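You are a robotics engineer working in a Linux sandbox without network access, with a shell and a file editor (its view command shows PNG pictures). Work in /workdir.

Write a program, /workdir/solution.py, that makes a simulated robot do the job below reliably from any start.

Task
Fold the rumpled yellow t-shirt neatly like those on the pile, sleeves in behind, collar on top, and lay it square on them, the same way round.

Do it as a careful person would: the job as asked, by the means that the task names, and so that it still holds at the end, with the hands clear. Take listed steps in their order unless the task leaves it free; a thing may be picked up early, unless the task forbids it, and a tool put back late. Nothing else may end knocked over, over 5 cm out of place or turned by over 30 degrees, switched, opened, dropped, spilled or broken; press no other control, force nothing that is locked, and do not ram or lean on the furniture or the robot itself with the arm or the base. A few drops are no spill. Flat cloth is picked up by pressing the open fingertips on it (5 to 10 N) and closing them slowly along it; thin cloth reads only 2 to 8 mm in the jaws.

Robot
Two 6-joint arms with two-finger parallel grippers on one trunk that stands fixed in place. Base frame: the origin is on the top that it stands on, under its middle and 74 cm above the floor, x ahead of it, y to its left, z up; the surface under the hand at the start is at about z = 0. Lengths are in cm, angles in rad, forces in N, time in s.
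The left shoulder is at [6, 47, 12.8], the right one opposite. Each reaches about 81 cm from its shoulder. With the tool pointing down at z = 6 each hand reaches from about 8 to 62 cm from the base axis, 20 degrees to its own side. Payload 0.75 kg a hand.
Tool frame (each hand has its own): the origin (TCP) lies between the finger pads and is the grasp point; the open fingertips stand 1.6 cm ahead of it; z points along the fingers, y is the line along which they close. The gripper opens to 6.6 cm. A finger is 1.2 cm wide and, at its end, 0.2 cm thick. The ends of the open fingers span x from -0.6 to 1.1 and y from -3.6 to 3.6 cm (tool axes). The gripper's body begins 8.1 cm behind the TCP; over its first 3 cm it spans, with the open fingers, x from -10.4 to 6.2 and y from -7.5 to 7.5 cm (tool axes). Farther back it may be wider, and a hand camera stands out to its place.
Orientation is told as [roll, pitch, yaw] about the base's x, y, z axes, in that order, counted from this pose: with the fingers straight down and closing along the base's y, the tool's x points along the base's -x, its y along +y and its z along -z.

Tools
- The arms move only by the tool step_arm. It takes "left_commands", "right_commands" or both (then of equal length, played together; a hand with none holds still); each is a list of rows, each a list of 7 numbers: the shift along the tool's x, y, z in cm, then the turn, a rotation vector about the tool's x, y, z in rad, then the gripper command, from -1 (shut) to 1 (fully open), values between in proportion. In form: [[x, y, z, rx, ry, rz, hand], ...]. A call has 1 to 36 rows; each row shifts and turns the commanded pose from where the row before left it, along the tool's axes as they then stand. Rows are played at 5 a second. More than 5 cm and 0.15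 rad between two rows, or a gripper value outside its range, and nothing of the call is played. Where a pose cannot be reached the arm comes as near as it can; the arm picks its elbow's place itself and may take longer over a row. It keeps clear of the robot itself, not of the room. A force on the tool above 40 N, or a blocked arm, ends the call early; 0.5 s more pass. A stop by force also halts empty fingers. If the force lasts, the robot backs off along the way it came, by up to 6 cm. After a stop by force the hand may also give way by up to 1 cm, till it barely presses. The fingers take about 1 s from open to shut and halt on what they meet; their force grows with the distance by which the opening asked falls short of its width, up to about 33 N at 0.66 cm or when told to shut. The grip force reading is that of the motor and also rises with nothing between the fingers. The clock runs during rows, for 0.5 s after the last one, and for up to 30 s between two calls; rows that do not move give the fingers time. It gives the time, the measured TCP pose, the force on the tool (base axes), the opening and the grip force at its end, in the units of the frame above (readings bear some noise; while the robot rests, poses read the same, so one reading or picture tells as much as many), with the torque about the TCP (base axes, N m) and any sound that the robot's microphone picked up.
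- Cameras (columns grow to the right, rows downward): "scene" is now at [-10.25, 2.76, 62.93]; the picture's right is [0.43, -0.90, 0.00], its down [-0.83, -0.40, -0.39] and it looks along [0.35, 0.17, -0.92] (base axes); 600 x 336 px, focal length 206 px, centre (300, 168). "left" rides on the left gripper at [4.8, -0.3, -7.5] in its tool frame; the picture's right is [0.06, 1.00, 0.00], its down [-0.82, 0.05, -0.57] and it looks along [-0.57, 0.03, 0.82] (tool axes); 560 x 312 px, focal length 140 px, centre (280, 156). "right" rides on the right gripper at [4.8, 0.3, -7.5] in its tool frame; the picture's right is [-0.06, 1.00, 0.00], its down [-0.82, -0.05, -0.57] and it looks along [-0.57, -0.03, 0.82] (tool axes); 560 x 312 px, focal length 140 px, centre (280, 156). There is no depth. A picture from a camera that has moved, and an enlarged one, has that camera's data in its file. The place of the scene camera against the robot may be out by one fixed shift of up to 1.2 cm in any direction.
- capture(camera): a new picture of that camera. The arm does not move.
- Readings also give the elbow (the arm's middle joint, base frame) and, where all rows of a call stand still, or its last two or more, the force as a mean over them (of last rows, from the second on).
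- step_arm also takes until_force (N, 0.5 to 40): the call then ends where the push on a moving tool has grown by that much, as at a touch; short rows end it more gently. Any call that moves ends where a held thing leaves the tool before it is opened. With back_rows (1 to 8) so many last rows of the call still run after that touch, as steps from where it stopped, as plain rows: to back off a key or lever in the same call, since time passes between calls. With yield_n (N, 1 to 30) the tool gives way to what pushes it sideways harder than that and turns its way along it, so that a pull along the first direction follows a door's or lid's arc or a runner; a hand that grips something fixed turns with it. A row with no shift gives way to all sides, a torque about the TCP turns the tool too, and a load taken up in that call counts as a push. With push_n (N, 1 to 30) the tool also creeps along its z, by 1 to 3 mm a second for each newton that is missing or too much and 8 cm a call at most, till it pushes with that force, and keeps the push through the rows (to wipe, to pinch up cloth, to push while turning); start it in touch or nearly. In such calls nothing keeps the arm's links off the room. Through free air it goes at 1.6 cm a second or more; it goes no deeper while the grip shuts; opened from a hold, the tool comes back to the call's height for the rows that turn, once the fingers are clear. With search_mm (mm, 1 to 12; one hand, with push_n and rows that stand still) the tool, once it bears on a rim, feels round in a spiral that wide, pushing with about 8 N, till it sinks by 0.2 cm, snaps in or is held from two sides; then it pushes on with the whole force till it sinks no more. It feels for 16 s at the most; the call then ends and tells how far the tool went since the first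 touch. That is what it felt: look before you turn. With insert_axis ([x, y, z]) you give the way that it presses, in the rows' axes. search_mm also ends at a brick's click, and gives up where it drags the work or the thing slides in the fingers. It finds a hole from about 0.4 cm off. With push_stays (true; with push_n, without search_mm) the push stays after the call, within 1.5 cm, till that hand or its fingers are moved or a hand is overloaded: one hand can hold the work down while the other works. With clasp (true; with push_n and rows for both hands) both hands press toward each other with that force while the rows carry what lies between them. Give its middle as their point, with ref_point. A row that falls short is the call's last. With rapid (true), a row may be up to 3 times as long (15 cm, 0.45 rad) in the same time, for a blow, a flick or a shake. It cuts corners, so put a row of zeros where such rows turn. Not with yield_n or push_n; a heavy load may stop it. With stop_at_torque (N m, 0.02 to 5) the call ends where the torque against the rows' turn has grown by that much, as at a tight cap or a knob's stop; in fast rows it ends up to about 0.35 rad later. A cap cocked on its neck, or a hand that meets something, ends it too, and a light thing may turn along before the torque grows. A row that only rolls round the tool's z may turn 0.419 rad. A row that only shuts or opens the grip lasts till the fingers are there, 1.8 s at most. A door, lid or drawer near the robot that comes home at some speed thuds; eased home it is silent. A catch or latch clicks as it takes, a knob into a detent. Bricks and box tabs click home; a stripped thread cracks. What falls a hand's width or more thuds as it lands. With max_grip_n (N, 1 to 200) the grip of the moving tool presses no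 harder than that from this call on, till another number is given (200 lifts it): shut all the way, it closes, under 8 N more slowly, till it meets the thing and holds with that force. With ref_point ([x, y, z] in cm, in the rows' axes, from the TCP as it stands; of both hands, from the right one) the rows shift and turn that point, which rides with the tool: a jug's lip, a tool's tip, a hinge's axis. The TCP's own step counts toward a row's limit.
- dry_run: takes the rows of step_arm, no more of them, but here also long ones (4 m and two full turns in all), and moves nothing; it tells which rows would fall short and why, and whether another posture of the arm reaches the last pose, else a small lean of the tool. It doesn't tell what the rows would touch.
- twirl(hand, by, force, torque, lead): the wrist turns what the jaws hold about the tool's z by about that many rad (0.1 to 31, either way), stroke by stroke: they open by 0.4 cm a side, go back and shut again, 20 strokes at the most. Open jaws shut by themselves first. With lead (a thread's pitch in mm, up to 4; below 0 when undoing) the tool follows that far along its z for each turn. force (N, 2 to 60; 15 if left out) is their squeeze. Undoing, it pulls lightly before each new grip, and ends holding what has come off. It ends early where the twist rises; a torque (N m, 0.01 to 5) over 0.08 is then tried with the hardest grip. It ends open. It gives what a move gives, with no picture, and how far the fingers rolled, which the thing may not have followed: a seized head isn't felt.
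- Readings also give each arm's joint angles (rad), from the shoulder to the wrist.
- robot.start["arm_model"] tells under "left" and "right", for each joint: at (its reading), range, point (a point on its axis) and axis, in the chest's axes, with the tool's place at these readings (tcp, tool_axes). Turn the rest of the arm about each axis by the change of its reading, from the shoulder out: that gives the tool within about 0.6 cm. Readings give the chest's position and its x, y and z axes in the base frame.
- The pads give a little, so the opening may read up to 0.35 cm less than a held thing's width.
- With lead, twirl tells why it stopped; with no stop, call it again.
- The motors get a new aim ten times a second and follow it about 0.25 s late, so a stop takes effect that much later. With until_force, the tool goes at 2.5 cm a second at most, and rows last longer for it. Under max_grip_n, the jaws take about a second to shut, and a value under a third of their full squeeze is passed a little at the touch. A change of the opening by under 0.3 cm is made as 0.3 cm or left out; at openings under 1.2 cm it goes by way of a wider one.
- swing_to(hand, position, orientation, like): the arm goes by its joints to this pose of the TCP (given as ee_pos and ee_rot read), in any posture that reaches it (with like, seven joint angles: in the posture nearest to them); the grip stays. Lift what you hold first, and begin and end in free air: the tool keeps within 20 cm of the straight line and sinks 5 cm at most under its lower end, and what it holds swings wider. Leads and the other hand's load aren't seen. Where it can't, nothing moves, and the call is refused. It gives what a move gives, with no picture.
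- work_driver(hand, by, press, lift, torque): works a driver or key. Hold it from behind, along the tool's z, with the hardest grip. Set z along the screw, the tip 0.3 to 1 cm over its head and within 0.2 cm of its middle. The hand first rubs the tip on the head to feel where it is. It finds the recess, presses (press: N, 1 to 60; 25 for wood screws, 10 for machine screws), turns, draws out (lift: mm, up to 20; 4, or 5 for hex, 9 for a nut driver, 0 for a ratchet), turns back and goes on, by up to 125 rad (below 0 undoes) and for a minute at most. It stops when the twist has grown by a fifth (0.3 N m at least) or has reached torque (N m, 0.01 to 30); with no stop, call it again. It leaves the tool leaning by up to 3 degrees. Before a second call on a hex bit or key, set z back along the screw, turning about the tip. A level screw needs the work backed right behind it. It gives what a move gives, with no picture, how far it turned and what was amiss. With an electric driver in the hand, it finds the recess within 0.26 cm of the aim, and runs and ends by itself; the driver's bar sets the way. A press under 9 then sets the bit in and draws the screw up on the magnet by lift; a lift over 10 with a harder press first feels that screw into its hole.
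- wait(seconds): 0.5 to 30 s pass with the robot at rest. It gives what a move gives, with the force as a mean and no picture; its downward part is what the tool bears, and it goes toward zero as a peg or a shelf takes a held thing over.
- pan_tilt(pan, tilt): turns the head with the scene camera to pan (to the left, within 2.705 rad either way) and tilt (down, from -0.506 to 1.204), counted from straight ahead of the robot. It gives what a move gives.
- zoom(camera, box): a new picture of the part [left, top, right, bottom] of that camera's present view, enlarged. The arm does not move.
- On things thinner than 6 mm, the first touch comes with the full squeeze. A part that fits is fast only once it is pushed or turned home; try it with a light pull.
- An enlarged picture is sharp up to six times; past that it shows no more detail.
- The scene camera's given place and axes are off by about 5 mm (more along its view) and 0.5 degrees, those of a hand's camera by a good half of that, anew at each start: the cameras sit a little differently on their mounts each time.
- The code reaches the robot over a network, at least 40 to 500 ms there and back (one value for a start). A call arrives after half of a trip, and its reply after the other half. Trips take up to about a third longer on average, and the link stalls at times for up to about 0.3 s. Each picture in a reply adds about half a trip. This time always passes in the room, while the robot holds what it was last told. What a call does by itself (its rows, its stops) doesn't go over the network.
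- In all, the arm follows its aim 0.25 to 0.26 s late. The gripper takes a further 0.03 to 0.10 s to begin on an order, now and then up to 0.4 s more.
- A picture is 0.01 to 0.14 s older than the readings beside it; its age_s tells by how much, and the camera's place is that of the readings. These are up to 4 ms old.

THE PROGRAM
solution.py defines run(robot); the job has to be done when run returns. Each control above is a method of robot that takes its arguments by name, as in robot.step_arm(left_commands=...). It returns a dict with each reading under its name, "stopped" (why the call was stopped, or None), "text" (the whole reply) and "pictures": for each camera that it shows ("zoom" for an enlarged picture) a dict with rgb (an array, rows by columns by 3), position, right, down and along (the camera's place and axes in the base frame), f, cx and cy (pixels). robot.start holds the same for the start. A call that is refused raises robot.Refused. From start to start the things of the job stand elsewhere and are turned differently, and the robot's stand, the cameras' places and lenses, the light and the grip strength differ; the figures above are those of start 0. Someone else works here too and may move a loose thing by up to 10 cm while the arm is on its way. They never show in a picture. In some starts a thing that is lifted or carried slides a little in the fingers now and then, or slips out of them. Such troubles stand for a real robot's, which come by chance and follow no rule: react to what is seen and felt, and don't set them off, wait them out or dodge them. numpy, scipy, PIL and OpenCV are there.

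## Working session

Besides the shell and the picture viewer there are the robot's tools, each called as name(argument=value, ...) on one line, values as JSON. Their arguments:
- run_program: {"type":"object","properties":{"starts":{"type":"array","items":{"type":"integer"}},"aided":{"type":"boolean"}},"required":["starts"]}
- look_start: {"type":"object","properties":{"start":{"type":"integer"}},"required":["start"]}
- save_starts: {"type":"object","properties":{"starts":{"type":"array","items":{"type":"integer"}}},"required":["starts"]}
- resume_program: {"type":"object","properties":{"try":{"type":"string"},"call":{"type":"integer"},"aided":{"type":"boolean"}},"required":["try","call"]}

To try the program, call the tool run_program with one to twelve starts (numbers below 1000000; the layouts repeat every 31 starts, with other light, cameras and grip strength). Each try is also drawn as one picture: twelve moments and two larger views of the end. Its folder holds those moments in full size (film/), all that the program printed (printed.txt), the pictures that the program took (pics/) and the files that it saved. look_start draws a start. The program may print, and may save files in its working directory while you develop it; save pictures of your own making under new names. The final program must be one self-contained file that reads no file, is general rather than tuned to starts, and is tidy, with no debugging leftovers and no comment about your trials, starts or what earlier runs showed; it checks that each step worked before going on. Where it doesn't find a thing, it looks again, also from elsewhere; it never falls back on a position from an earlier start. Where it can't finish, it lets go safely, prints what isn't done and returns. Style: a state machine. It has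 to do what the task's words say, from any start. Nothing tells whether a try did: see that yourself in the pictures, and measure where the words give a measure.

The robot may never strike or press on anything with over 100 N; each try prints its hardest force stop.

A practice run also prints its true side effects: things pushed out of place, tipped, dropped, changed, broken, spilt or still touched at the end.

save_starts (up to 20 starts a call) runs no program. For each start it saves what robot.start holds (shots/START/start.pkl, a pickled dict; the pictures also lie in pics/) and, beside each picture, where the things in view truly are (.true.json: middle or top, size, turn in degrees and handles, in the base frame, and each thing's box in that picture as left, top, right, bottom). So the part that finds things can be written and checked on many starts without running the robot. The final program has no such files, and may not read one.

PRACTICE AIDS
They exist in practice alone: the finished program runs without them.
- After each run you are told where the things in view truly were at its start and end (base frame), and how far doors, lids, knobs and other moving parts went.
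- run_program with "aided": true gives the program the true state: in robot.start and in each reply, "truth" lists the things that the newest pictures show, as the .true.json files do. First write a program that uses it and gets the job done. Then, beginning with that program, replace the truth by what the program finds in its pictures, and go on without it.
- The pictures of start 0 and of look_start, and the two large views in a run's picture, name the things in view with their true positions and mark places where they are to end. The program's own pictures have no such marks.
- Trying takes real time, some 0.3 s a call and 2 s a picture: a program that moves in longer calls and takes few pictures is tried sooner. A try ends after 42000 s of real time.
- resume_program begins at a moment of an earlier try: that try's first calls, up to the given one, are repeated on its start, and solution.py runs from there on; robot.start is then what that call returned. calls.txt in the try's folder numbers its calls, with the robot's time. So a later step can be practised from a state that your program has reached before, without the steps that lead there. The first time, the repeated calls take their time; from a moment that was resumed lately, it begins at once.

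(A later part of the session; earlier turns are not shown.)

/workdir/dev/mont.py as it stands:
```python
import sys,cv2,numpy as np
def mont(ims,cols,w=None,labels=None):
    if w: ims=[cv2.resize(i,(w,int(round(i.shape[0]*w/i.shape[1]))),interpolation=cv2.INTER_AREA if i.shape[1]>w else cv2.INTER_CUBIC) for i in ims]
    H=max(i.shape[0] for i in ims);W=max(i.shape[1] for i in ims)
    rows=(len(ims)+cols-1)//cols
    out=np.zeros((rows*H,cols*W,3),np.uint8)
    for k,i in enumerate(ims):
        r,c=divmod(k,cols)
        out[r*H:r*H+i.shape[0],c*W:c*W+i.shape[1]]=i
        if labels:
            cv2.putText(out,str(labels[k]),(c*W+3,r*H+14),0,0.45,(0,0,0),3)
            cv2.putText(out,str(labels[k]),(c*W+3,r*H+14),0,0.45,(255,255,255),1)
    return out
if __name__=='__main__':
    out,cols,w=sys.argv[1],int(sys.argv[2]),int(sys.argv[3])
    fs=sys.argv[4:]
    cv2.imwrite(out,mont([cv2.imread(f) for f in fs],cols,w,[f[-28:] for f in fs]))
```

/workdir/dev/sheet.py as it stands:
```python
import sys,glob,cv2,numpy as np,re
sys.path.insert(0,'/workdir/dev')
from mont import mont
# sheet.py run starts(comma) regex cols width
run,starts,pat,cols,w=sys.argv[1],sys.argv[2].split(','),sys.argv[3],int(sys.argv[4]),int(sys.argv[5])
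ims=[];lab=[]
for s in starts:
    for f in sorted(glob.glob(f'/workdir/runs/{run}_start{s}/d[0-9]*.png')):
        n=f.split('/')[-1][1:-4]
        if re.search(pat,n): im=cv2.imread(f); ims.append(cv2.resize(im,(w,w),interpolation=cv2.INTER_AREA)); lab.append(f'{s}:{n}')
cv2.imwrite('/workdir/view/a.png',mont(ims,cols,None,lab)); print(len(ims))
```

```bash
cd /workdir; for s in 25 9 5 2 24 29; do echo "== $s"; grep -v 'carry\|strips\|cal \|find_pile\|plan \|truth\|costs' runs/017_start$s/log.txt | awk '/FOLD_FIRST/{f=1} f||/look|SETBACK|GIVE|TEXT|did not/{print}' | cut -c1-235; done
```

```text
== 25
[12] 12s/27 look area 356 print 0 collar 0.33 hems [49.7]
[34] 58s/934 look area 976 print 16 collar 0.09 hems [11.6, 21.2]
[49] 87s/1283 look area 1384 print 62 collar 0.25 hems [1.1, 10.1] | folded () len 42.7 top 1.4 hem(r 0.22 s -0.04) side-1(16.4..15.4 r 0.18 b 0.4) side1(16.2..15.5 r 0.05 b 0.1) print [ -0.7 -13.7] wr 0
[49] 87s/1283 FOLD_FIRST_SIDE
     press l r=60 tilt=25 z3.2 F3>z0.2 F8>z0.1 F12 e[ 0.3 -0.1] W0.55>z0.1 F11 e[ 0.3 -0.1] W0.55>z0.1 F11 e[ 0.3 -0.1] W0.55>z0.1 F11 e[ 0.3 -0.1] W0.55>z0.1 F11 e[ 0.3 -0.1] W0.55>z0.1 F11 e[ 0.3 -0.1] W0.55 17s
     press r r=48 tilt=5 z2.3 F3>z0.3 F6>z0.3 F12 e[0.4 0.1] W0.18>z2.7 F-5>z4.1 F-5>z2.6 F3>z0.3 F12>z0.3 F11 e[ 0.2 -0. ] W0.41 17s
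     laid [63] 117s/1777 l err[ 0.   0.1 -0. ] w0.30 | r err[-0.1  0.2  0. ] w0.30
[68] 124s/1840 look area 1109 print 64 | folded (1,) len 43.4 top 1.1 hem(r 0.16 s -0.03) side-1(16.4..15.1 r 0.08 b 0.2) side1(8.8..8.1 r 0.21 b 0.3) print [ -0.3 -13.5] wr 0
[68] 124s/1840 FOLD_SECOND_SIDE
     press l r=43 tilt=0 z3.4 F3>z0.4 F13>z0.4 F11 e[-0.   0.2] W0.59 10s
     press r r=50 tilt=15 z2.7 F3>z0.3 F13>z0.3 F13 e[ 0.1 -0.2] W0.52 10s
     laid [76] 141s/2079 l err[-0.  -0.1  0.3] w0.30 | r err[0.3 0.1 0.1] w0.30
[81] 148s/2138 look area 746 print 64 | folded (1, -1) len 42.8 top 1.4 hem(r 0.12 s 0.00) side-1(8.4..9.2 r 0.46 b 1.3) side1(8.0..8.8 r 0.08 b 0.1) print [  0.7 -12.9] wr 1
[81] 148s/2138 FOLD_ONTO_PILE
   TEXT 85 stops so far: 1, the hardest at 40 N / stopped in row 6 (left hand): the force on the tool passed its limit at 40 N (the readings are from after the stop); the commanded pose is now the measured one
     press l r=44 tilt=28 z4.2 F3>z1.6 F21 10s
     press r r=69 tilt=40 z3.7 F3>z1.1 F14 10s
   SETBACK [85] 158s/2168 l [40.4 22.1  1.2] w3.26 q[0.5 0.2 2.1 0.6 0.5 0.5] | r [48.   7.   0.5] w2.85 q[ 0.8  0.9  1.   0.4  0.7 -0. ]
fold_onto_pile: a move was stopped: stopped in row 6 (left hand): the force on the tool passed its limit at 40 N (the readings are from after the stop); the commanded pose is now the measured one
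[86] 158s/2173 RECOVER
   TEXT 88 stops so far: 1, the hardest at 40 N
   TEXT 90 stops so far: 1, the hardest at 40 N
   TEXT 91 stops so far: 1, the hardest at 40 N
   TEXT 93 stops so far: 1, the hardest at 40 N
[95] 170s/2299 look area 745 print 64 | folded (1, -1) len 42.8 top 1.4 hem(r 0.12 s 0.00) side-1(8.3..9.1 r 0.46 b 1.3) side1(8.1..8.9 r 0.07 b 0.1) print [  0.7 -13. ] wr 0
[95] 170s/2299 FOLD_ONTO_PILE
   TEXT 96 stops so far: 1, the hardest at 40 N
   TEXT 97 stops so far: 1, the hardest at 40 N
   TEXT 98 stops so far: 2, the hardest at 40 N / stopped in row 5 (left hand): the force on the tool passed its limit at 40 N (the readings are from after the stop); the commanded pose is now the measured one
     press l r=44 tilt=28 z4.7 F2>z1.6 F23 8s
     press r r=69 tilt=40 z2.7 F4>z1.0 F11 8s
   SETBACK [98] 179s/2322 l [40.3 22.3  1.4] w4.11 q[0.5 0.2 2.1 0.6 0.5 0.5] | r [47.5  7.1  0.7] w3.51 q[ 0.8  0.9  1.   0.4  0.7 -0. ]
fold_onto_pile: a move was stopped: stopped in row 5 (left hand): the force on the tool passed its limit at 40 N (the readings are from after the stop); the commanded pose is now the measured one
[99] 179s/2324 RECOVER
   TEXT 101 stops so far: 2, the hardest at 40 N
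   TEXT 103 stops so far: 2, the hardest at 40 N
   TEXT 104 stops so far: 2, the hardest at 40 N
   TEXT 106 stops so far: 2, the hardest at 40 N
[108] 191s/2350 look area 746 print 64 | folded (1, -1) len 42.8 top 1.4 hem(r 0.11 s 0.01) side-1(8.3..9.2 r 0.46 b 1.3) side1(8.0..8.9 r 0.07 b 0.1) print [  0.7 -13. ] wr 0
[108] 191s/2350 FOLD_ONTO_PILE
   TEXT 109 stops so far: 2, the hardest at 40 N
   TEXT 110 stops so far: 2, the hardest at 40 N
   TEXT 111 stops so far: 3, the hardest at 41 N / stopped in row 5 (left hand): the force on the tool passed its limit at 41 N (the readings are from after the stop); the commanded pose is now the measured one
     press l r=44 tilt=28 z4.6 F3>z1.6 F25 8s
     press r r=69 tilt=40 z2.7 F3>z1.0 F11 8s
   SETBACK [111] 200s/2371 l [40.7 22.   1.5] w4.48 q[0.5 0.2 2.1 0.6 0.5 0.5] | r [47.   6.6  0.7] w3.63 q[ 0.8  0.9  1.   0.5  0.7 -0. ]
fold_onto_pile: a move was stopped: stopped in row 5 (left hand): the force on the tool passed its limit at 41 N (the readings are from after the stop); the commanded pose is now the measured one
[112] 200s/2374 GIVE_UP
Not done: the shirt does not lie neatly folded on the pile.
FINISHED [112] 200s/2374 setbacks 3
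== 9
[12] 11s/24 look area 358 print 0 collar 0.30 hems [53.2]
[35] 55s/896 look area 964 print 17 collar 0.09 hems [11.1, 18.5]
[50] 84s/1305 look area 1360 print 62 collar 0.19 hems [0.6, 14.4] | folded () len 42.3 top 1.0 hem(r 0.14 s -0.01) side-1(17.4..15.7 r 0.08 b 0.2) side1(15.8..16.0 r 0.04 b 0.1) print [  0.5 -13.7] wr 7
[50] 84s/1306 FOLD_FIRST_SIDE
     press l r=60 tilt=25 z3.1 F3>z1.9 F2>z0.2 F4>z0.1 F11>z0.1 F11 e[ 0.  -0.5] W0.36 9s
     press r r=51 tilt=5 z2.5 F3>z1.8 F2>z0.0 F4>z-0.1 F14>z-0.1 F8 e[-0.1 -0.1] W0.40 9s
     laid [61] 106s/1649 l err[ 0.3 -0.2  0. ] w0.20 | r err[0.2 0.2 0.3] w0.34
[66] 112s/1703 look area 1104 print 67 | folded (1,) len 42.9 top 1.3 hem(r 0.26 s 0.05) side-1(17.2..15.0 r 0.04 b 0.1) side1(9.0..7.4 r 0.20 b 0.5) print [  0.5 -13.4] wr 0
[66] 112s/1703 FOLD_SECOND_SIDE
     press l r=45 tilt=0 z3.3 F2>z0.3 F12>z0.3 F10 e[0.  0.1] W0.48 9s
     press r r=48 tilt=10 z2.7 F3>z0.0 F10>z-0.1 F9 e[ 0.3 -0.6] W0.40 9s
     laid [74] 128s/1927 l err[ 0.1 -0.1  0.3] w0.40 | r err[ 0.2 -0.1  0. ] w0.36
[79] 135s/1984 look area 734 print 62 | folded (1, -1) len 42.3 top 1.9 hem(r 0.30 s 0.07) side-1(9.7..8.4 r 0.21 b 0.5) side1(8.4..7.1 r 0.17 b 0.3) print [  0.4 -12.4] wr 0
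[79] 135s/1984 FOLD_ONTO_PILE
     press l r=46 tilt=28 z4.3 F4>z1.6 F22>z0.6 F13 e[ 1.  -0.7] W0.38>z0.6 F13 e[ 1.  -0.8] W0.38>z0.6 F12 e[ 1.1 -0.8] W0.38>z0.6 F14 e[ 1.1 -0.8] W0.38>z0.6 F13 e[ 1.1 -0.8] W0.38>z0.6 F12 e[ 1.1 -0.8] W0.38 21s
     press r r=68 tilt=31 z4.2 F3>z0.5 F7>z-0.7 F7 e[0.  0.3] W0.22>z2.3 F-2>z3.3 F-1>z0.9 F3>z0.5 F8>z-0.8 F8 e[0.9 0.8] W0.16 21s
     laid [118] 179s/2991 l err[-0.1  0.1  1.8] w0.36 | r err[0.2 0.  0. ] w0.12
[120] 182s/3037 CHECK_PILE
   END pile [26.28, -23.28, 0.31] State.DONE
[123] 186s/3045 DONE
The shirt lies folded on the pile.
   TEXT 126 right hand out of reach, approached as far as the arm can: row 1 (row 1: the arm can't take that pose from this posture; short by 1.8 cm and 0.105 rad)
FINISHED [126] 190s/3052 setbacks 0
== 5
[12] 12s/26 look area 352 print 0 collar 0.29 hems [51.4]
[35] 60s/935 look area 902 print 7 collar 0.15 hems [12.2, 14.4]
[50] 90s/1363 look area 1348 print 62 collar 0.20 hems [1.7, 18.0] | folded () len 41.8 top 1.3 hem(r 0.19 s -0.02) side-1(16.6..15.3 r 0.10 b 0.1) side1(15.3..15.6 r 0.18 b 0.1) print [  0.2 -14.2] wr 8
[50] 90s/1363 FOLD_FIRST_SIDE
     press l r=60 tilt=25 z3.0 F4>z0.6 F11>z0.6 F11 e[0.4 0.2] W0.49 9s
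     press r r=53 tilt=5 z2.4 F3>z0.1 F10>z0.1 F9 e[ 0.3 -0.2] W0.35 9s
     laid [59] 114s/1734 l err[0.2 0.1 0.1] w0.28 | r err[ 0.6 -0.2  0.1] w0.21
[64] 120s/1802 look area 1075 print 65 | folded (1,) len 42.7 top 1.2 hem(r 0.11 s 0.01) side-1(16.1..15.2 r 0.05 b 0.1) side1(8.0..7.8 r 0.09 b 0.2) print [  0.5 -14.4] wr 0
[64] 120s/1803 FOLD_SECOND_SIDE
     press l r=44 tilt=0 z3.2 F3>z0.3 F12>z0.3 F10 e[0. 0.] W0.45 10s
     press r r=50 tilt=10 z2.4 F2>z0.2 F11>z0.2 F9 e[ 0.3 -0.2] W0.28 10s
     laid [72] 138s/2042 l err[ 0.1 -0.   0.3] w0.24 | r err[ 0.2  0.  -0.2] w0.24
[77] 145s/2094 look area 704 print 61 | folded (1, -1) len 42.2 top 1.2 hem(r 0.18 s -0.00) side-1(9.3..9.6 r 0.28 b 0.7) side1(6.6..6.9 r 0.27 b 0.7) print [  0.1 -13.3] wr 7
[77] 145s/2094 FOLD_ONTO_PILE
     press l r=45 tilt=28 z4.1 F3>z1.4 F21>z0.4 F13 e[ 0.7 -0.7] W0.49>z0.4 F12 e[ 0.8 -0.7] W0.49>z0.4 F11 e[ 0.8 -0.8] W0.49>z0.4 F11 e[ 0.8 -0.8] W0.49>z0.4 F11 e[ 0.8 -0.8] W0.49 22s
     press r r=70 tilt=40 z3.6 F3>z1.1 F8>z0.3 F8 e[0.2 0.4] W0.17>z2.3 F-3>z3.1 F0>z1.1 F7>z0.1 F8 e[0.4 1.2] W0.00 22s
   SETBACK [93] 167s/2371 l [42.8 19.7  0.4] w0.49 q[0.5 0.3 2.  0.6 0.4 0.6] | r [48.8 10.5  0.1] w0.00 q[0.8 1.1 0.7 0.4 0.8 0. ]
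fold_onto_pile: the fingers did not get under the cloth
[94] 167s/2377 RECOVER
[103] 181s/2485 look area 676 print 55 | folded (1, -1) len 44.1 top -0.3 hem(r 0.35 s -0.02) side-1(9.1..10.2 r 0.25 b 1.0) side1(5.8..7.0 r 0.39 b 0.2) print [ -0.5 -15.6] wr 13
[103] 181s/2485 FOLD_ONTO_PILE
     press l r=47 tilt=28 z4.6 F4>z1.4 F19>z0.3 F10 e[ 0.9 -0.5] W0.28 10s
     press r r=73 tilt=51 z2.6 F3>z1.0 F10>z0.5 F8 e[0.1 0.5] W0.38 10s
     laid [131] 218s/3042 l err[-0.1  0.  -0.7] w0.28 | r err[-0.1 -0.2 -0.1] w0.35
[133] 222s/3093 CHECK_PILE
   END pile [22.31, -22.03, 0.58] State.DONE
[136] 225s/3102 DONE
The shirt lies folded on the pile.
   TEXT 137 right hand out of reach, approached as far as the arm can: row 10 (row 10: the arm can't take that pose from this posture; short by 1.7 cm and 0.122 rad)
FINISHED [137] 229s/3107 setbacks 1
== 2
[12] 10s/22 look area 366 print 0 collar 0.29 hems [54.0]
[35] 53s/893 look area 942 print 1 collar 0.13 hems [7.9, 17.1]
[56] 89s/1471 look area 1233 print 55 collar 0.19 hems [3.8, 19.7]
[70] 116s/1865 look area 1269 print 59 collar 0.38 hems [0.4, 8.5]
[89] 150s/2276 look area 1289 print 59 collar 0.28 hems [0.9, 10.0] | folded () len 41.3 top 1.9 hem(r 0.32 s 0.27) side-1(22.7..14.9 r 0.06 b 0.1) side1(11.7..17.6 r 1.14 b 0.2) print [ -1.5 -12.9] wr 15
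[89] 150s/2276 GIVE_UP
== 24
[12] 12s/27 look area 372 print 0 collar 0.32 hems []
[35] 60s/1010 look area 943 print 0 collar 0.12 hems [8.8, 21.0]
[50] 90s/1414 look area 1373 print 59 collar 0.18 hems [1.3, 8.7] | folded () len 42.1 top 1.1 hem(r 0.13 s 0.02) side-1(15.3..14.5 r 0.06 b 0.1) side1(19.2..13.7 r 0.24 b 0.5) print [  0.1 -13.8] wr 0
[50] 90s/1414 FOLD_FIRST_SIDE
     press r r=68 tilt=40 z2.5 F2>z0.6 F8>z0.6 F9 e[0.1 0.2] W0.18>z1.6 F-3>z2.4 F-4>z2.2 F0>z0.6 F7>z0.6 F9 e[0.5 0.6] W0.32 16s
     press l r=34 tilt=0 z3.0 F3>z0.2 F9>z0.2 F11 e[-0.1  0.3] W0.29>z0.2 F10 e[-0.1  0.3] W0.29>z0.2 F10 e[-0.1  0.3] W0.29>z0.2 F10 e[-0.1  0.3] W0.29>z0.2 F11 e[-0.1  0.3] W0.29>z0.2 F10 e[-0.1  0.3] W0.29 16s
     laid [64] 120s/1963 r err[0.2 0.1 0. ] w0.32 | l err[ 0.1  0.  -0. ] w0.25
[69] 127s/2024 look area 1114 print 62 collar 0.14 hems [7.8, 12.0] | folded (-1,) len 41.3 top 1.7 hem(r 1.01 s 0.01) side-1(9.9..15.1 r 0.08 b 0.1) side1(6.5..16.0 r 0.84 b 0.8) print [ -2.5 -12.5] wr 9
[69] 127s/2024 GIVE_UP
Not done: the shirt does not lie neatly folded on the pile.
FINISHED [69] 127s/2024 setbacks 0
== 29
[12] 13s/26 look area 360 print 0 collar 0.34 hems [53.4]
[35] 61s/939 look area 957 print 17 collar 0.06 hems [12.8, 16.7]
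[49] 90s/1362 look area 1392 print 54 collar 0.22 hems [0.5, 17.3] | folded () len 42.0 top 1.0 hem(r 0.20 s 0.04) side-1(16.2..15.7 r 0.13 b 0.2) side1(13.8..16.2 r 0.06 b 0.1) print [  0.4 -13. ] wr 0
[49] 90s/1362 FOLD_FIRST_SIDE
     press r r=62 tilt=35 z3.3 F3>z1.0 F16>z0.9 F12 e[ 0.6 -0.2] W0.29 8s
     press l r=32 tilt=0 z3.3 F2>z0.2 F8>z0.1 F16 e[-0.1  0.1] W0.59 8s
     laid [58] 112s/1728 r err[ 0.2 -0.2  0.1] w0.29 | l err[ 0.2 -0.   0.2] w0.23
[63] 119s/1796 look area 1059 print 60 collar 0.36 hems [8.0, 21.6] | folded (-1,) len 41.9 top 1.7 hem(r 0.16 s 0.08) side-1(9.1..8.5 r 0.31 b 1.1) side1(9.9..16.4 r 0.26 b 0.3) print [ -0.3 -11.6] wr 1
[63] 119s/1796 LAY_BY_SHOULDERS
     press r r=47 tilt=15 z3.2 F3>z0.0 F6>z-0.0 F10>z0.0 F12 e[-0.1  0.8] W0.52>z0.0 F12 e[-0.1  0.8] W0.52>z0.1 F12 e[-0.1  0.8] W0.52>z0.1 F11 e[-0.1  0.8] W0.52>z0.1 F11 e[-0.1  0.8] W0.52>z0.0 F13 e[-0.1  0.8] W0.52>z0.0 F12 e[-0.1
     press l r=64 tilt=35 z3.2 F3>z-0.0 F7>z-0.0 F12>z-0.1 F9 e[0.9 0.7] W0.00>z1.6 F-2>z2.2 F-6>z2.3 F-0>z0.1 F3>z-0.0 F9>z-0.1 F8 e[1.8 0.6] W0.00>z1.2 F-4>z2.5 F-3>z2.4 F2>z0.0 F4>z0.0 F11>z-0.1 F8 e[1.9 0.6] W0.00 29s
   SETBACK [80] 148s/2186 l [55.5  4.8 -0.1] w0.00 q[ 0.6  0.9  1.1  0.6  0.8 -1.1] | r [ 41.  -15.1   0. ] w0.52 q[ 0.8  0.4  1.8 -0.1  0.7  0.2]
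lay_by_shoulders: the fingers did not catch the cloth
[81] 148s/2190 RECOVER
[90] 161s/2311 look area 1052 print 61 collar 0.34 hems [7.9, 17.7]
[90] 161s/2311 GIVE_UP
Not done: the shirt does not lie neatly folded on the pile.
FINISHED [90] 161s/2311 setbacks 1
```

```bash
cd /workdir && for s in 21 14 12 8 27 13; do echo "== $s"; grep -v 'carry\|strips\|cal \|find_pile\|plan \|truth\|costs' runs/017_start$s/log.txt | awk '/FOLD_FIRST/{f=1} f||/look|SETBACK|GIVE|TEXT|did not/{print}' | cut -c1-235; done; python dev/sheet.py 017 25,9,5,2,24,29,21,14,12,8,27,13 'look_(fold_sec|fold_onto|fold_in|give|lay_on)' 7 270
```

```text
== 21
[12] 13s/27 look area 352 print 0 collar 0.32 hems [53.0]
[35] 61s/898 look area 978 print 53 collar 0.23 hems [14.4, 21.9] | folded () len 29.9 top 1.5 hem(r 1.12 s -0.99) side-1(21.9..-5.3 r 0.39 b 1.3) side1(27.0..6.5 r 1.39 b 1.5) print [  0.9 -12.6] wr 11
[50] 93s/1385 look area 1230 print 53 collar 0.10 hems [0.9, 20.9]
[65] 126s/1911 look area 1239 print 51 collar 0.41 hems [0.5, 18.1]
[65] 126s/1911 GIVE_UP
== 14
[12] 11s/25 look area 361 print 0 collar 0.34 hems [52.7]
[35] 54s/850 look area 974 print 3 collar 0.28 hems [6.9, 22.0]
[49] 81s/1199 look area 1355 print 57 collar 0.30 hems [1.8, 22.8] | folded () len 42.0 top 1.3 hem(r 0.11 s 0.00) side-1(17.9..15.1 r 0.05 b 0.1) side1(13.4..16.0 r 0.09 b 0.1) print [ -0.1 -13.3] wr 0
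[49] 81s/1199 FOLD_FIRST_SIDE
     press l r=60 tilt=25 z3.6 F3>z0.5 F12>z0.4 F10 e[0.2 0.1] W0.38 8s
     press r r=51 tilt=5 z3.5 F3>z-0.0 F8>z-0.1 F11 e[-0.1 -0.1] W0.45 8s
     laid [58] 102s/1506 l err[-0.1 -0.1  0.3] w0.19 | r err[-0.   0.1  0.1] w0.34
[63] 108s/1565 look area 1131 print 61 | folded (1,) len 42.3 top 2.4 hem(r 0.12 s 0.02) side-1(18.3..14.7 r 0.09 b 0.1) side1(7.9..10.2 r 0.09 b 0.2) print [  0.2 -11.9] wr 0
[63] 108s/1565 FOLD_SECOND_SIDE
     press l r=46 tilt=5 z3.3 F3>z0.2 F8>z0.2 F8 e[ 0.1 -0.1] W0.38 8s
     press r r=48 tilt=0 z3.3 F4>z-0.0 F9>z-0.0 F8 e[ 0.2 -0.2] W0.40 8s
     laid [71] 123s/1808 l err[ 0.1 -0.2  0.2] w0.37 | r err[ 0.2  0.1 -0.2] w0.22
[76] 130s/1867 look area 669 print 66 | folded (1, -1) len 40.4 top 2.0 hem(r 0.18 s 0.06) side-1(9.9..10.3 r 0.20 b 0.5) side1(6.0..6.3 r 0.21 b 0.1) print [ -0.9 -11. ] wr 3
[76] 130s/1867 FOLD_IN_HALF
     press l r=46 tilt=28 z4.4 F3>z1.1 F16>z-0.0 F8 e[ 0.4 -0.8] W0.46 9s
     press r r=70 tilt=40 z4.4 F4>z1.5 F10>z0.6 F8 e[ 0.4 -0. ] W0.43 9s
     laid [98] 153s/2216 l err[-0.1 -0.2  0.1] w0.45 | r err[0.1 0.1 0.2] w0.22
[103] 159s/2264 look area 431 print 56 | folded (1, -1) len 25.4 top -2.2 hem(r 0.20 s 0.15) side-1(10.9..20.0 r 0.40 b 0.9) side1(5.2..14.3 r 0.70 b 1.0) print [ -0.9 -14.4] wr 2
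[103] 159s/2264 LAY_ON_PILE
     press l r=45 tilt=28 z4.1 F3>z1.1 F11>z-0.0 F5 e[ 0.4 -0.5] W0.42>z4.6 F-4>z3.8 F0>z1.3 F4>z1.1 F12>z-0.1 F12 e[ 1.8 -1.5] W0.46 18s
     press r r=65 tilt=31 z4.6 F4>z1.4 F14>z0.2 F10 e[ 1.2 -0.8] W0.00>z3.1 F-2>z3.9 F-1>z1.4 F7>z1.4 F12>z0.2 F8 e[1.3 0. ] W0.00 18s
   SETBACK [118] 177s/2383 l [39.3 13.7 -0.1] w0.46 q[0.7 0.3 2.  0.3 0.3 1.2] | r [46.2  5.6  0.2] w0.00 q[0.8 0.9 0.9 0.4 0.9 0.2]
lay_on_pile: the fingers did not get under the cloth
[119] 177s/2385 RECOVER
[128] 190s/2453 look area 429 print 56 | folded (1, -1) len 25.1 top -1.5 hem(r 0.19 s 0.14) side-1(10.4..19.9 r 0.30 b 0.9) side1(5.5..14.8 r 0.68 b 1.0) print [ -0.8 -14.4] wr 0
[128] 190s/2453 LAY_ON_PILE
     press l r=45 tilt=28 z4.6 F4>z1.1 F15>z-0.0 F12 e[ 0.7 -0.4] W0.56>z0.0 F9 e[ 0.8 -0.4] W0.56>z0.0 F11 e[ 0.8 -0.5] W0.56>z0.0 F10 e[ 0.8 -0.5] W0.56>z0.0 F9 e[ 0.8 -0.5] W0.56 17s
     press r r=65 tilt=31 z3.3 F3>z1.3 F15>z0.1 F11 e[ 1.6 -0.9] W0.00>z2.7 F-3>z2.4 F-1>z1.3 F9>z0.2 F5 e[0.5 0.3] W0.00 17s
   SETBACK [143] 207s/2684 l [38.4 14.2  0. ] w0.56 q[0.8 0.3 2.  0.2 0.3 1.2] | r [45.1  5.5  0.2] w0.00 q[ 0.8  1.   0.7  0.5  1.1 -0. ]
lay_on_pile: the fingers did not get under the cloth
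[144] 207s/2687 RECOVER
[153] 220s/2834 look area 429 print 57 | folded (1, -1) len 24.9 top -1.4 hem(r 0.18 s 0.13) side-1(10.6..20.2 r 0.32 b 0.9) side1(5.1..14.7 r 0.74 b 1.3) print [ -0.9 -14.4] wr 0
[153] 220s/2834 LAY_ON_PILE
     press l r=45 tilt=28 z4.4 F4>z1.1 F12>z0.0 F6 e[ 0.4 -0.4] W0.35>z4.5 F-5>z3.9 F1>z1.4 F3>z1.1 F11>z-0.1 F8 e[ 2.  -1.6] W0.34 18s
     press r r=65 tilt=31 z3.0 F4>z1.3 F14>z0.2 F9 e[ 1.  -0.9] W0.00>z2.9 F-4>z2.5 F0>z1.3 F8>z1.3 F13>z0.1 F8 e[0.7 0.6] W0.00 18s
   SETBACK [168] 237s/3073 l [39.4 13.2 -0.1] w0.34 q[0.8 0.3 2.  0.2 0.3 1.2] | r [45.2  6.   0.1] w0.00 q[0.8 1.1 0.6 0.5 1.2 0. ]
lay_on_pile: the fingers did not get under the cloth
[169] 237s/3077 GIVE_UP
Not done: the shirt does not lie neatly folded on the pile.
FINISHED [176] 249s/3228 setbacks 3
== 12
[12] 12s/24 look area 360 print 0 collar 0.28 hems [53.5]
[35] 58s/999 look area 940 print 15 collar 0.08 hems [11.9, 17.2]
[50] 88s/1411 look area 1396 print 60 collar 0.14 hems [0.4, 18.5] | folded () len 42.1 top 1.2 hem(r 0.05 s -0.05) side-1(16.3..15.3 r 0.05 b 0.1) side1(15.9..15.4 r 0.07 b 0.1) print [ -0.2 -14.5] wr 4
[50] 88s/1412 FOLD_FIRST_SIDE
     press l r=62 tilt=35 z2.8 F2>z0.7 F10>z0.7 F11>z0.7 F10 e[ 0.5 -0.2] W0.55 10s
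     press r r=52 tilt=5 z2.5 F4>z-0.0 F6>z-0.1 F13>z-0.1 F10 e[ 0.1 -0. ] W0.52 10s
     laid [60] 111s/1820 l err[ 0.1 -0.1  0.1] w0.22 | r err[-0.1 -0.2 -0.4] w0.26
[65] 118s/1902 look area 1052 print 60 | folded (1,) len 42.7 top 1.3 hem(r 0.08 s -0.02) side-1(15.8..15.2 r 0.04 b 0.1) side1(7.7..6.9 r 0.17 b 0.4) print [  0.  -14.6] wr 0
[65] 118s/1902 FOLD_SECOND_SIDE
     press l r=45 tilt=0 z3.1 F4>z0.3 F11>z0.2 F8 e[0.1 0.2] W0.55 9s
     press r r=47 tilt=0 z2.6 F4>z0.0 F7>z-0.0 F11 e[ 0.1 -0.1] W0.48 9s
     laid [73] 134s/2126 l err[ 0.  -0.1  0.4] w0.30 | r err[ 0.2 -0.1 -0.1] w0.44
[78] 142s/2180 look area 652 print 58 collar 0.34 hems [] | folded (1, -1) len 42.3 top 1.0 hem(r 25.68 s -0.04) side-1(7.9..6.6 r 0.06 b 0.1) side1(7.8..6.7 r 0.09 b 0.2) print [  1.4 -13.6] wr 0
[78] 142s/2180 GIVE_UP
Not done: the shirt does not lie neatly folded on the pile.
FINISHED [78] 142s/2180 setbacks 0
== 8
[12] 10s/21 look area 359 print 0 collar 0.30 hems [49.7]
[37] 54s/907 look area 997 print 6 collar 0.06 hems [11.0, 19.8]
[51] 82s/1332 look area 1314 print 60 collar 0.08 hems [1.1, 14.6] | folded () len 42.0 top 1.0 hem(r 0.34 s 0.01) side-1(15.9..15.1 r 0.05 b 0.1) side1(17.1..14.8 r 0.11 b 0.3) print [  0.2 -13.6] wr 0
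[51] 82s/1332 FOLD_FIRST_SIDE
     press r r=54 tilt=0 z2.5 F3>z0.3 F12>z0.3 F10 e[0.2 0. ] W0.54 10s
     press l r=60 tilt=15 z3.2 F2>z0.2 F10>z0.2 F9 e[0.2 0.3] W0.20 10s
     laid [62] 106s/1727 r err[-0.2  0.   0. ] w0.27 | l err[ 0.2 -0.1  0. ] w0.20
[67] 113s/1783 look area 1134 print 60 collar 0.20 hems [5.1, 24.4] | folded (-1,) len 41.6 top 1.5 hem(r 0.77 s 0.04) side-1(8.3..15.9 r 0.12 b 0.2) side1(6.1..16.4 r 0.13 b 0.1) print [ -3.3 -13.5] wr 15
[67] 113s/1783 LAY_BY_SHOULDERS
     press r r=51 tilt=15 z3.0 F3>z0.4 F10>z0.4 F12 e[-0.   0.3] W0.65>z0.4 F12 e[-0.   0.3] W0.65>z0.4 F13 e[-0.   0.3] W0.65>z0.4 F12 e[-0.   0.3] W0.65>z0.4 F13 e[-0.   0.3] W0.65>z0.4 F13 e[-0.   0.3] W0.65>z0.4 F12 e[-0.   0.3] W0
     press l r=57 tilt=20 z3.4 F3>z-0.1 F10>z-0.1 F10 e[-0.2  0.3] W0.00>z2.0 F-5>z3.5 F-4>z2.6 F0>z0.1 F3>z-0.1 F13>z-0.1 F10 e[0.3 0.1] W0.00>z2.1 F-4>z3.4 F-4>z2.8 F1>z-0.0 F5>z-0.1 F12>z-0.1 F17 e[ 0.1 -0.2] W0.00 24s
   SETBACK [83] 137s/2132 l [51.  11.4 -0.1] w0.00 q[ 0.6  0.8  1.1  0.4  1.1 -1.3] | r [34.  -4.3  0.4] w0.65 q[ 1.1  0.5  1.6 -0.2  0.8  0.6]
lay_by_shoulders: the fingers did not catch the cloth
[84] 137s/2135 RECOVER
[93] 148s/2245 look area 1128 print 60 collar 0.21 hems [4.4, 18.7] | folded () len 41.3 top 1.6 hem(r 0.76 s 0.04) side-1(8.7..15.9 r 0.11 b 0.2) side1(5.7..16.5 r 0.13 b 0.1) print [ -3.5 -13.2] wr 16
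[93] 148s/2245 GIVE_UP
Not done: the shirt does not lie neatly folded on the pile.
FINISHED [93] 148s/2245 setbacks 1
== 27
[12] 15s/34 look area 358 print 0 collar 0.34 hems [53.1]
[34] 63s/881 look area 998 print 58 collar 0.23 hems [10.8, 21.5] | folded () len 31.1 top 1.8 hem(r 7.01 s 0.16) side-1(20.9..4.3 r 0.14 b 0.2) side1(31.8..-5.2 r 2.41 b 2.6) print [ -2.9 -12.6] wr 3
[48] 94s/1255 look area 1390 print 59 collar 0.15 hems [1.0, 17.9] | folded () len 42.1 top 1.5 hem(r 0.14 s -0.05) side-1(14.9..15.8 r 0.08 b 0.1) side1(16.4..15.5 r 0.08 b 0.1) print [  1.1 -14.9] wr 10
[48] 94s/1255 FOLD_FIRST_SIDE
     press l r=62 tilt=35 z3.4 F4>z0.7 F10>z0.7 F14>z0.7 F10 e[ 0.  -0.4] W0.31 11s
     press r r=52 tilt=5 z3.3 F2>z-0.1 F4>z-0.2 F11>z-0.2 F11 e[0.  0.2] W0.47 11s
     laid [58] 119s/1639 l err[ 0.3 -0.1 -0.1] w0.27 | r err[ 0.2  0.  -0.1] w0.35
[63] 126s/1709 look area 1040 print 60 | folded (1,) len 42.9 top 1.6 hem(r 0.08 s -0.01) side-1(15.7..15.2 r 0.05 b 0.1) side1(7.5..7.5 r 0.15 b 0.3) print [  1.  -14.5] wr 0
[63] 126s/1709 FOLD_SECOND_SIDE
     press l r=44 tilt=0 z3.1 F2>z0.1 F6>z0.2 F8 e[-0.3  0. ] W0.47 10s
     press r r=49 tilt=5 z3.7 F3>z-0.1 F10>z-0.2 F9 e[ 0.2 -0.2] W0.43 10s
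     laid [71] 144s/1967 l err[-0.  -0.1  0.2] w0.31 | r err[ 0.3  0.2 -0.1] w0.20
[76] 151s/2026 look area 633 print 41 collar 0.40 hems [19.6, 43.5] | folded (1, -1) len 30.9 top -0.3 hem(r 6.08 s 3.08) side-1(13.4..11.6 r 0.81 b 2.2) side1(3.6..1.9 r 0.63 b 0.2) print [ -1.6 -14.8] wr 1
[76] 151s/2026 GIVE_UP
Not done: the shirt does not lie neatly folded on the pile.
FINISHED [76] 151s/2026 setbacks 0
== 13
[12] 14s/27 look area 361 print 0 collar 0.32 hems [55.7]
[35] 63s/915 look area 935 print 18 collar 0.18 hems [12.7, 23.4]
[50] 95s/1314 look area 1368 print 60 collar 0.32 hems [1.0, 11.8] | folded () len 42.3 top 1.6 hem(r 0.18 s 0.02) side-1(17.9..15.0 r 0.15 b 0.2) side1(14.7..15.6 r 0.08 b 0.1) print [  0.1 -13.5] wr 2
[50] 95s/1314 FOLD_FIRST_SIDE
     press l r=62 tilt=30 z3.4 F3>z0.6 F11>z0.6 F9 e[ 0. -0.] W0.46 9s
     press r r=50 tilt=5 z3.5 F3>z0.0 F11>z0.0 F9 e[ 0.1 -0.1] W0.44 9s
     laid [59] 117s/1688 l err[-0.  -0.2  0.2] w0.40 | r err[-0.1  0.2 -0.3] w0.40
[64] 125s/1765 look area 1090 print 62 | folded (1,) len 42.6 top 2.0 hem(r 0.12 s -0.00) side-1(15.3..15.3 r 0.07 b 0.1) side1(8.3..8.3 r 0.21 b 0.6) print [  0.7 -12.9] wr 0
[64] 125s/1765 FOLD_SECOND_SIDE
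     press l r=50 tilt=5 z3.5 F3>z0.2 F11>z0.2 F9 e[-0.1  0.1] W0.37 10s
     press r r=46 tilt=0 z3.5 F2>z0.1 F10>z0.0 F10 e[ 0.1 -0.2] W0.37 10s
     laid [72] 143s/2012 l err[ 0.1 -0.5 -0.4] w0.35 | r err[0.2 0.  0. ] w0.22
[77] 150s/2086 look area 692 print 59 collar 0.38 hems [] | folded (1, -1) len 42.0 top 1.3 hem(r 1.94 s -0.03) side-1(9.7..10.2 r 0.33 b 1.0) side1(6.1..6.5 r 0.18 b 0.4) print [  0.2 -12.3] wr 9
[77] 150s/2086 GIVE_UP
Not done: the shirt does not lie neatly folded on the pile.
FINISHED [77] 150s/2086 setbacks 0
25
```

View /workdir/view/a.png

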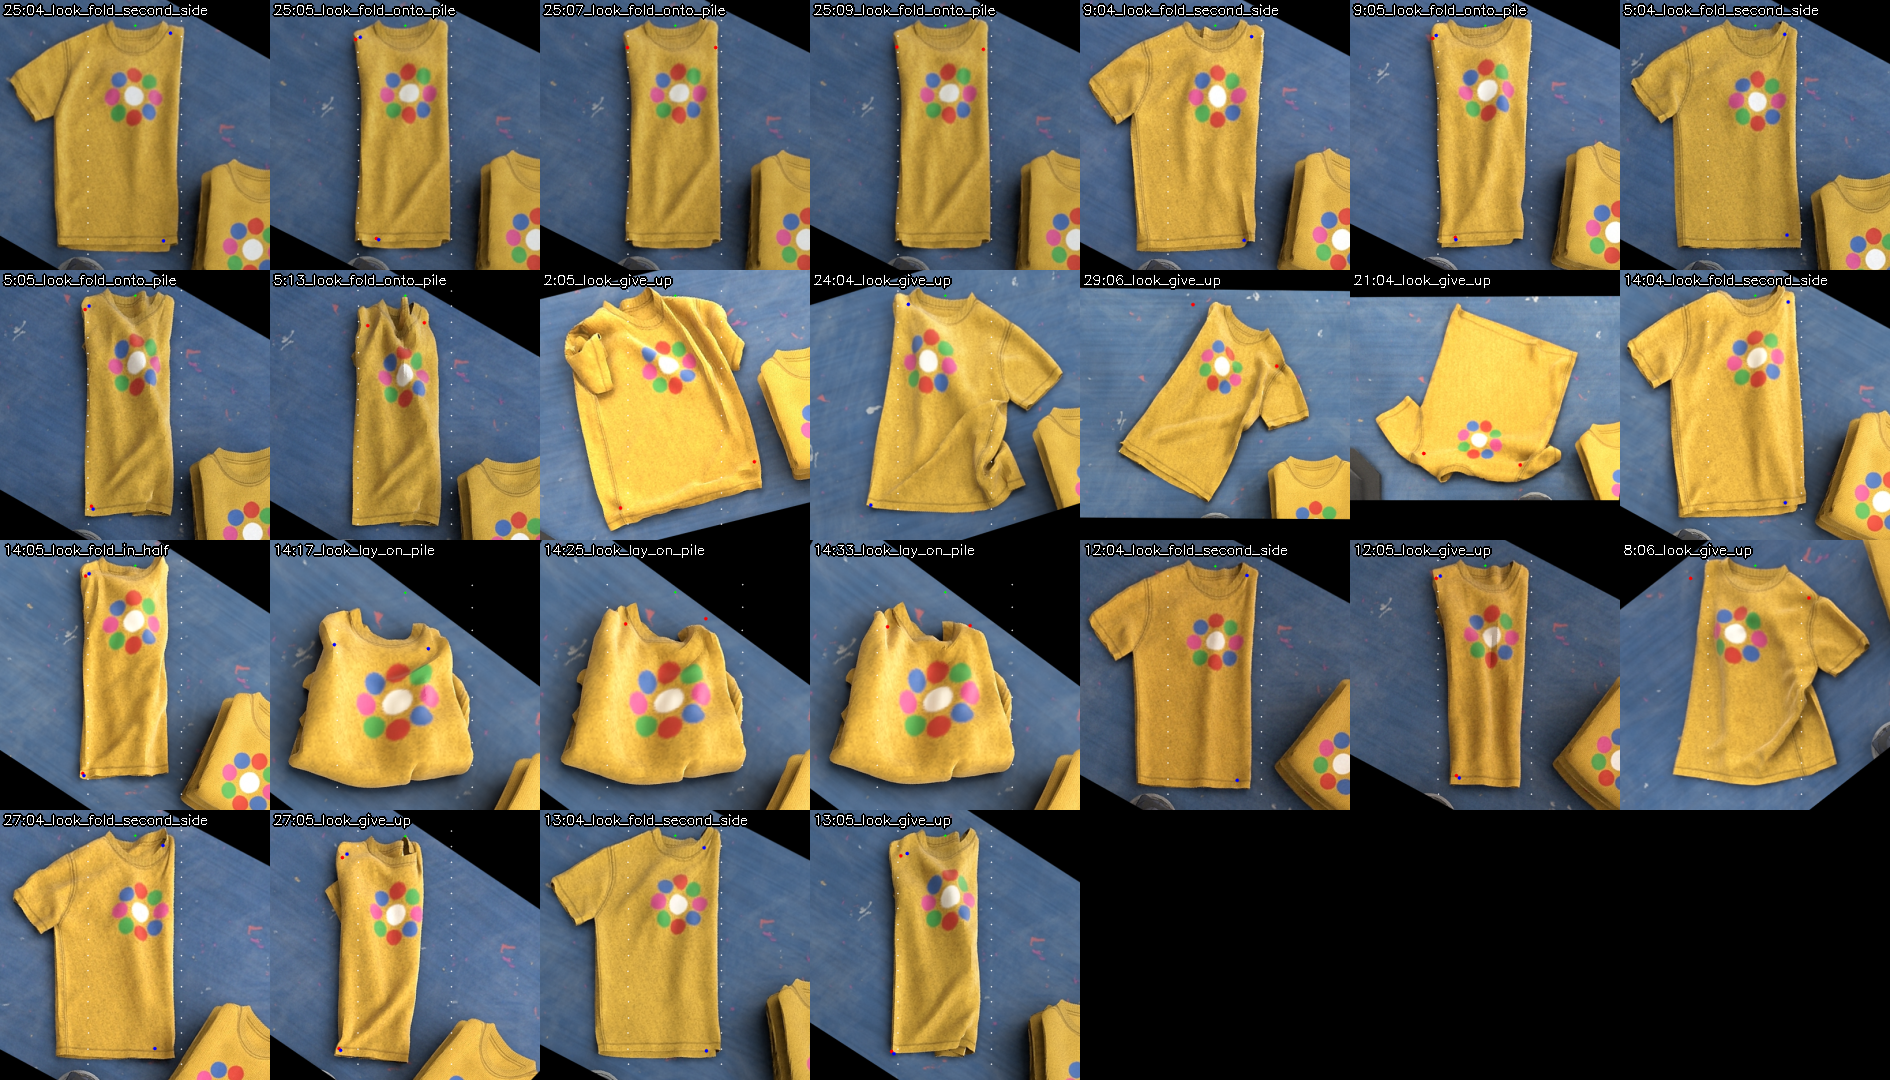

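```bash
cd /workdir && python dev/sheet.py 017 9,5 'grip|held|end|side$' 8 240; grep -h 'truth\|FOLD_ONTO\|FOLD_IN\|END' runs/017_start{9,5,14}/log.txt | cut -c1-260 | awk '/FOLD_/{f=1} f' | head -50
```

```text
44
[79] 135s/1984 FOLD_ONTO_PILE
       truth hands(-24.5 6.1 45.4) neck (-26.8 10.8 46.2) own (-35.7 0.3 9.9) (-15.2 5.5 7.7) (-15.6 8.9 31.5) (-28.7 8.0 33.5) top 49.7 open 0.15 
       truth hands(0.1 9.4 48.3) neck (-2.0 14.5 46.6) own (-9.6 4.7 11.0) (11.1 9.6 11.5) (9.6 10.2 35.0) (-3.4 11.4 34.9) top 50.4 open 0.15 
       truth hands(0.5 9.6 46.5) neck (-1.6 14.8 44.1) own (-8.1 5.4 8.6) (12.7 9.8 10.3) (10.3 10.4 33.7) (-2.6 11.4 32.6) top 48.8 open 0.15 
       truth hands(-0.0 3.4 42.5) neck (-1.7 8.1 42.1) own (-11.8 0.7 5.7) (9.1 6.7 6.4) (9.7 4.1 28.6) (-4.5 5.7 29.4) top 45.3 open 0.14 
       truth hands(-0.5 -10.3 28.1) neck (-2.3 -5.5 28.4) own (-9.8 -2.1 0.2) (8.0 4.4 6.6) (10.3 -10.6 13.4) (-6.9 -7.3 15.9) top 32.1 open 0.29 
       truth hands(0.1 -1.7 16.3) neck (-1.5 2.0 13.4) own (-9.6 -2.1 0.2) (7.9 4.4 6.6) (9.5 -4.3 2.7) (-4.5 -5.9 9.1) top 18.5 open 0.29 
       truth hands(-0.0 6.6 9.4) neck (-0.8 7.7 8.1) own (-9.4 -2.0 0.2) (7.9 4.4 6.5) (9.8 -4.5 1.9) (-5.2 -3.1 8.2) top 12.2 open 0.31 
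       truth  neck (-0.6 7.4 6.7) own (-9.4 -2.0 0.2) (7.9 4.4 6.5) (9.7 -4.6 1.6) (-5.5 -3.3 8.2) top 11.2 open 0.31 corners (8.3 6.2 9.3) (-8.9 8.4 8.5) (-11.5 -13.3 2.1) (11.2 -7.6 3.1)
   END pile [26.28, -23.28, 0.31] State.DONE
       truth  neck (-0.3 -0.6 0.2) own (-14.5 -41.4 1.2) (12.1 -41.3 0.2) (22.7 -12.3 0.9) (-10.9 -14.8 2.0) top 3.2 open 0.88 corners (-12.7 -3.6 1.2) (-14.5 -41.4 1.2) (14.2 -41.4 0.2) (21.9 -11.4 0.8)
       truth  neck (-0.5 -0.7 0.2) own (-13.9 -42.3 0.7) (-0.0 -42.9 0.3) (-8.4 -8.8 0.1) (-23.5 -10.4 1.0) top 1.8 open 0.71 corners (7.6 -1.6 1.3) (-23.5 -10.4 1.0) (-14.9 -42.5 0.2) (8.7 -42.8 0.5)
       truth  neck (-0.2 -0.1 0.7) own (-4.4 -41.6 0.2) (-0.7 -42.3 0.6) (-9.7 -8.5 0.1) (3.2 -7.6 0.5) top 3.6 open 0.48 corners (7.1 -1.7 1.3) (-10.4 -1.5 0.6) (-9.7 -42.4 0.9) (6.7 -42.3 0.8)
[77] 145s/2094 FOLD_ONTO_PILE
       truth  neck (-1.3 -2.9 2.1) own (-4.9 -43.3 0.2) (-1.2 -44.2 0.6) (-9.9 -10.7 0.1) (3.0 -9.6 1.3) top 3.5 open 0.46 corners (4.1 -3.6 0.8) (-9.3 -3.6 1.5) (-10.3 -44.1 1.0) (6.2 -44.3 0.8)
[103] 181s/2485 FOLD_ONTO_PILE
       truth hands(-20.2 18.2 45.3) neck (-19.8 21.2 42.5) own (-29.2 13.9 6.7) (-9.4 15.5 6.2) (-16.8 20.7 28.1) (-20.7 18.6 33.2) top 47.0 open 0.13 
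       truth hands(-0.0 9.5 48.1) neck (0.4 12.5 45.0) own (-5.5 4.5 8.4) (11.3 4.9 9.6) (2.9 11.9 31.6) (0.7 9.6 35.6) top 49.3 open 0.13 
       truth hands(0.2 9.4 46.6) neck (0.5 12.4 43.0) own (-4.2 3.8 6.7) (12.0 5.1 8.4) (3.2 11.9 30.3) (1.3 9.0 33.8) top 48.0 open 0.13 
       truth hands(-0.2 3.7 43.1) neck (1.2 6.0 41.0) own (-4.3 3.6 6.4) (12.1 0.5 4.5) (2.6 4.8 26.1) (0.6 3.8 31.0) top 44.3 open 0.13 
       truth hands(-0.1 -10.3 27.8) neck (1.6 -8.3 24.9) own (-4.5 3.6 6.4) (9.3 -0.7 2.0) (3.6 -9.2 11.5) (0.5 -10.7 14.6) top 29.0 open 0.27 
       truth hands(-0.2 -1.8 16.6) neck (1.2 0.4 14.2) own (-4.5 3.6 6.4) (9.3 -0.6 2.1) (3.9 -9.1 7.0) (-0.4 -8.2 6.7) top 17.6 open 0.27 
       truth hands(0.0 6.4 8.1) neck (0.9 5.3 7.8) own (-4.6 3.7 6.3) (8.9 -0.2 2.4) (3.7 -8.7 6.8) (-0.4 -5.6 7.4) top 10.9 open 0.29 
       truth  neck (1.0 5.2 7.8) own (-4.6 3.7 6.4) (8.9 -0.2 2.4) (3.7 -8.7 6.8) (-0.3 -5.8 7.3) top 10.8 open 0.29 corners (8.6 5.9 6.8) (-6.9 7.1 8.3) (-8.3 -11.4 7.3) (13.0 -12.9 6.0)
   END pile [22.31, -22.03, 0.58] State.DONE
       truth  neck (-0.7 -0.8 0.2) own (-12.9 -41.4 0.7) (14.3 -40.3 0.5) (19.7 -13.7 0.1) (-17.9 -9.4 0.1) top 3.2 open 0.88 corners (16.0 -6.0 0.4) (-16.6 -6.4 2.5) (-15.1 -42.0 0.7) (14.3 -41.4 0.2)
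       truth  neck (-2.0 -0.4 0.2) own (-12.9 -41.9 0.6) (2.0 -40.7 0.1) (-7.1 -8.3 0.6) (-24.2 -8.9 0.9) top 2.8 open 0.74 corners (7.0 -0.4 1.5) (-24.2 -8.9 0.9) (-14.6 -42.6 0.7) (10.1 -39.7 0.2)
       truth  neck (-1.0 0.0 0.3) own (-5.2 -40.7 0.2) (-0.8 -40.3 0.5) (-9.6 -7.5 0.1) (1.8 -7.2 0.8) top 4.0 open 0.46 corners (5.0 0.0 1.7) (-10.6 -0.9 0.7) (-10.7 -40.9 1.1) (6.1 -40.0 1.3)
[76] 130s/1867 FOLD_IN_HALF
       truth hands(-2.3 -3.8 34.2) neck (-2.2 1.8 33.6) own (-11.3 -12.9 0.2) (-2.8 -11.1 0.2) (6.8 2.4 18.2) (-7.6 -1.8 22.5) top 37.8 open 0.21 
       truth hands(-2.2 -9.6 34.8) neck (-2.7 -3.8 32.7) own (-11.3 -13.3 0.2) (1.1 -9.5 0.2) (5.9 -4.9 19.1) (-7.2 -7.4 22.4) top 37.5 open 0.15 
       truth hands(-2.3 -26.1 26.5) neck (-2.6 -20.5 24.7) own (-10.4 -17.6 0.2) (4.2 -14.6 0.2) (6.6 -23.9 10.1) (-8.4 -23.6 13.6) top 28.8 open 0.23 
       truth hands(-2.1 -24.8 14.3) neck (-2.5 -19.1 10.9) own (-10.4 -17.7 0.2) (4.4 -14.8 0.2) (6.5 -28.2 1.3) (-6.6 -24.6 2.3) top 16.3 open 0.3 
       truth hands(-2.2 -13.2 4.2) neck (-2.5 -10.9 0.6) own (-10.5 -16.8 0.2) (4.6 -14.8 0.2) (5.9 -27.1 1.1) (-6.7 -22.4 2.2) top 6.1 open 0.29 
       truth hands(-2.2 -12.0 2.5) neck (-2.1 -10.3 0.5) own (-10.4 -16.5 0.1) (4.5 -14.5 0.1) (5.8 -26.7 1.3) (-6.9 -21.7 2.5) top 4.6 open 0.28 
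       truth  neck (-2.7 -5.5 0.2) own (-11.6 -11.2 0.2) (3.4 -10.1 0.2) (3.8 -22.5 1.2) (-8.4 -16.9 2.3) top 4.6 open 0.3 corners (3.7 -6.2 1.1) (-10.5 -3.3 1.2) (-15.6 -22.6 1.1) (8.1 -24.0 1.6)
       truth  neck (-1.5 -5.5 0.2) own (-11.0 -10.5 0.2) (3.8 -9.7 0.2) (4.2 -22.1 1.2) (-7.9 -16.4 2.3) top 4.6 open 0.29 corners (7.8 -12.2 1.3) (-9.0 -2.6 1.4) (-15.2 -22.2 0.9) (8.5 -23.6 1.6)
       truth  neck (-1.6 -5.7 0.2) own (-11.1 -10.4 0.2) (3.7 -9.7 0.2) (4.0 -22.0 1.2) (-8.1 -16.3 2.3) top 4.6 open 0.29 corners (7.7 -12.2 1.3) (-9.0 -2.5 1.0) (-15.4 -22.1 0.9) (8.3 -23.6 1.5)
```

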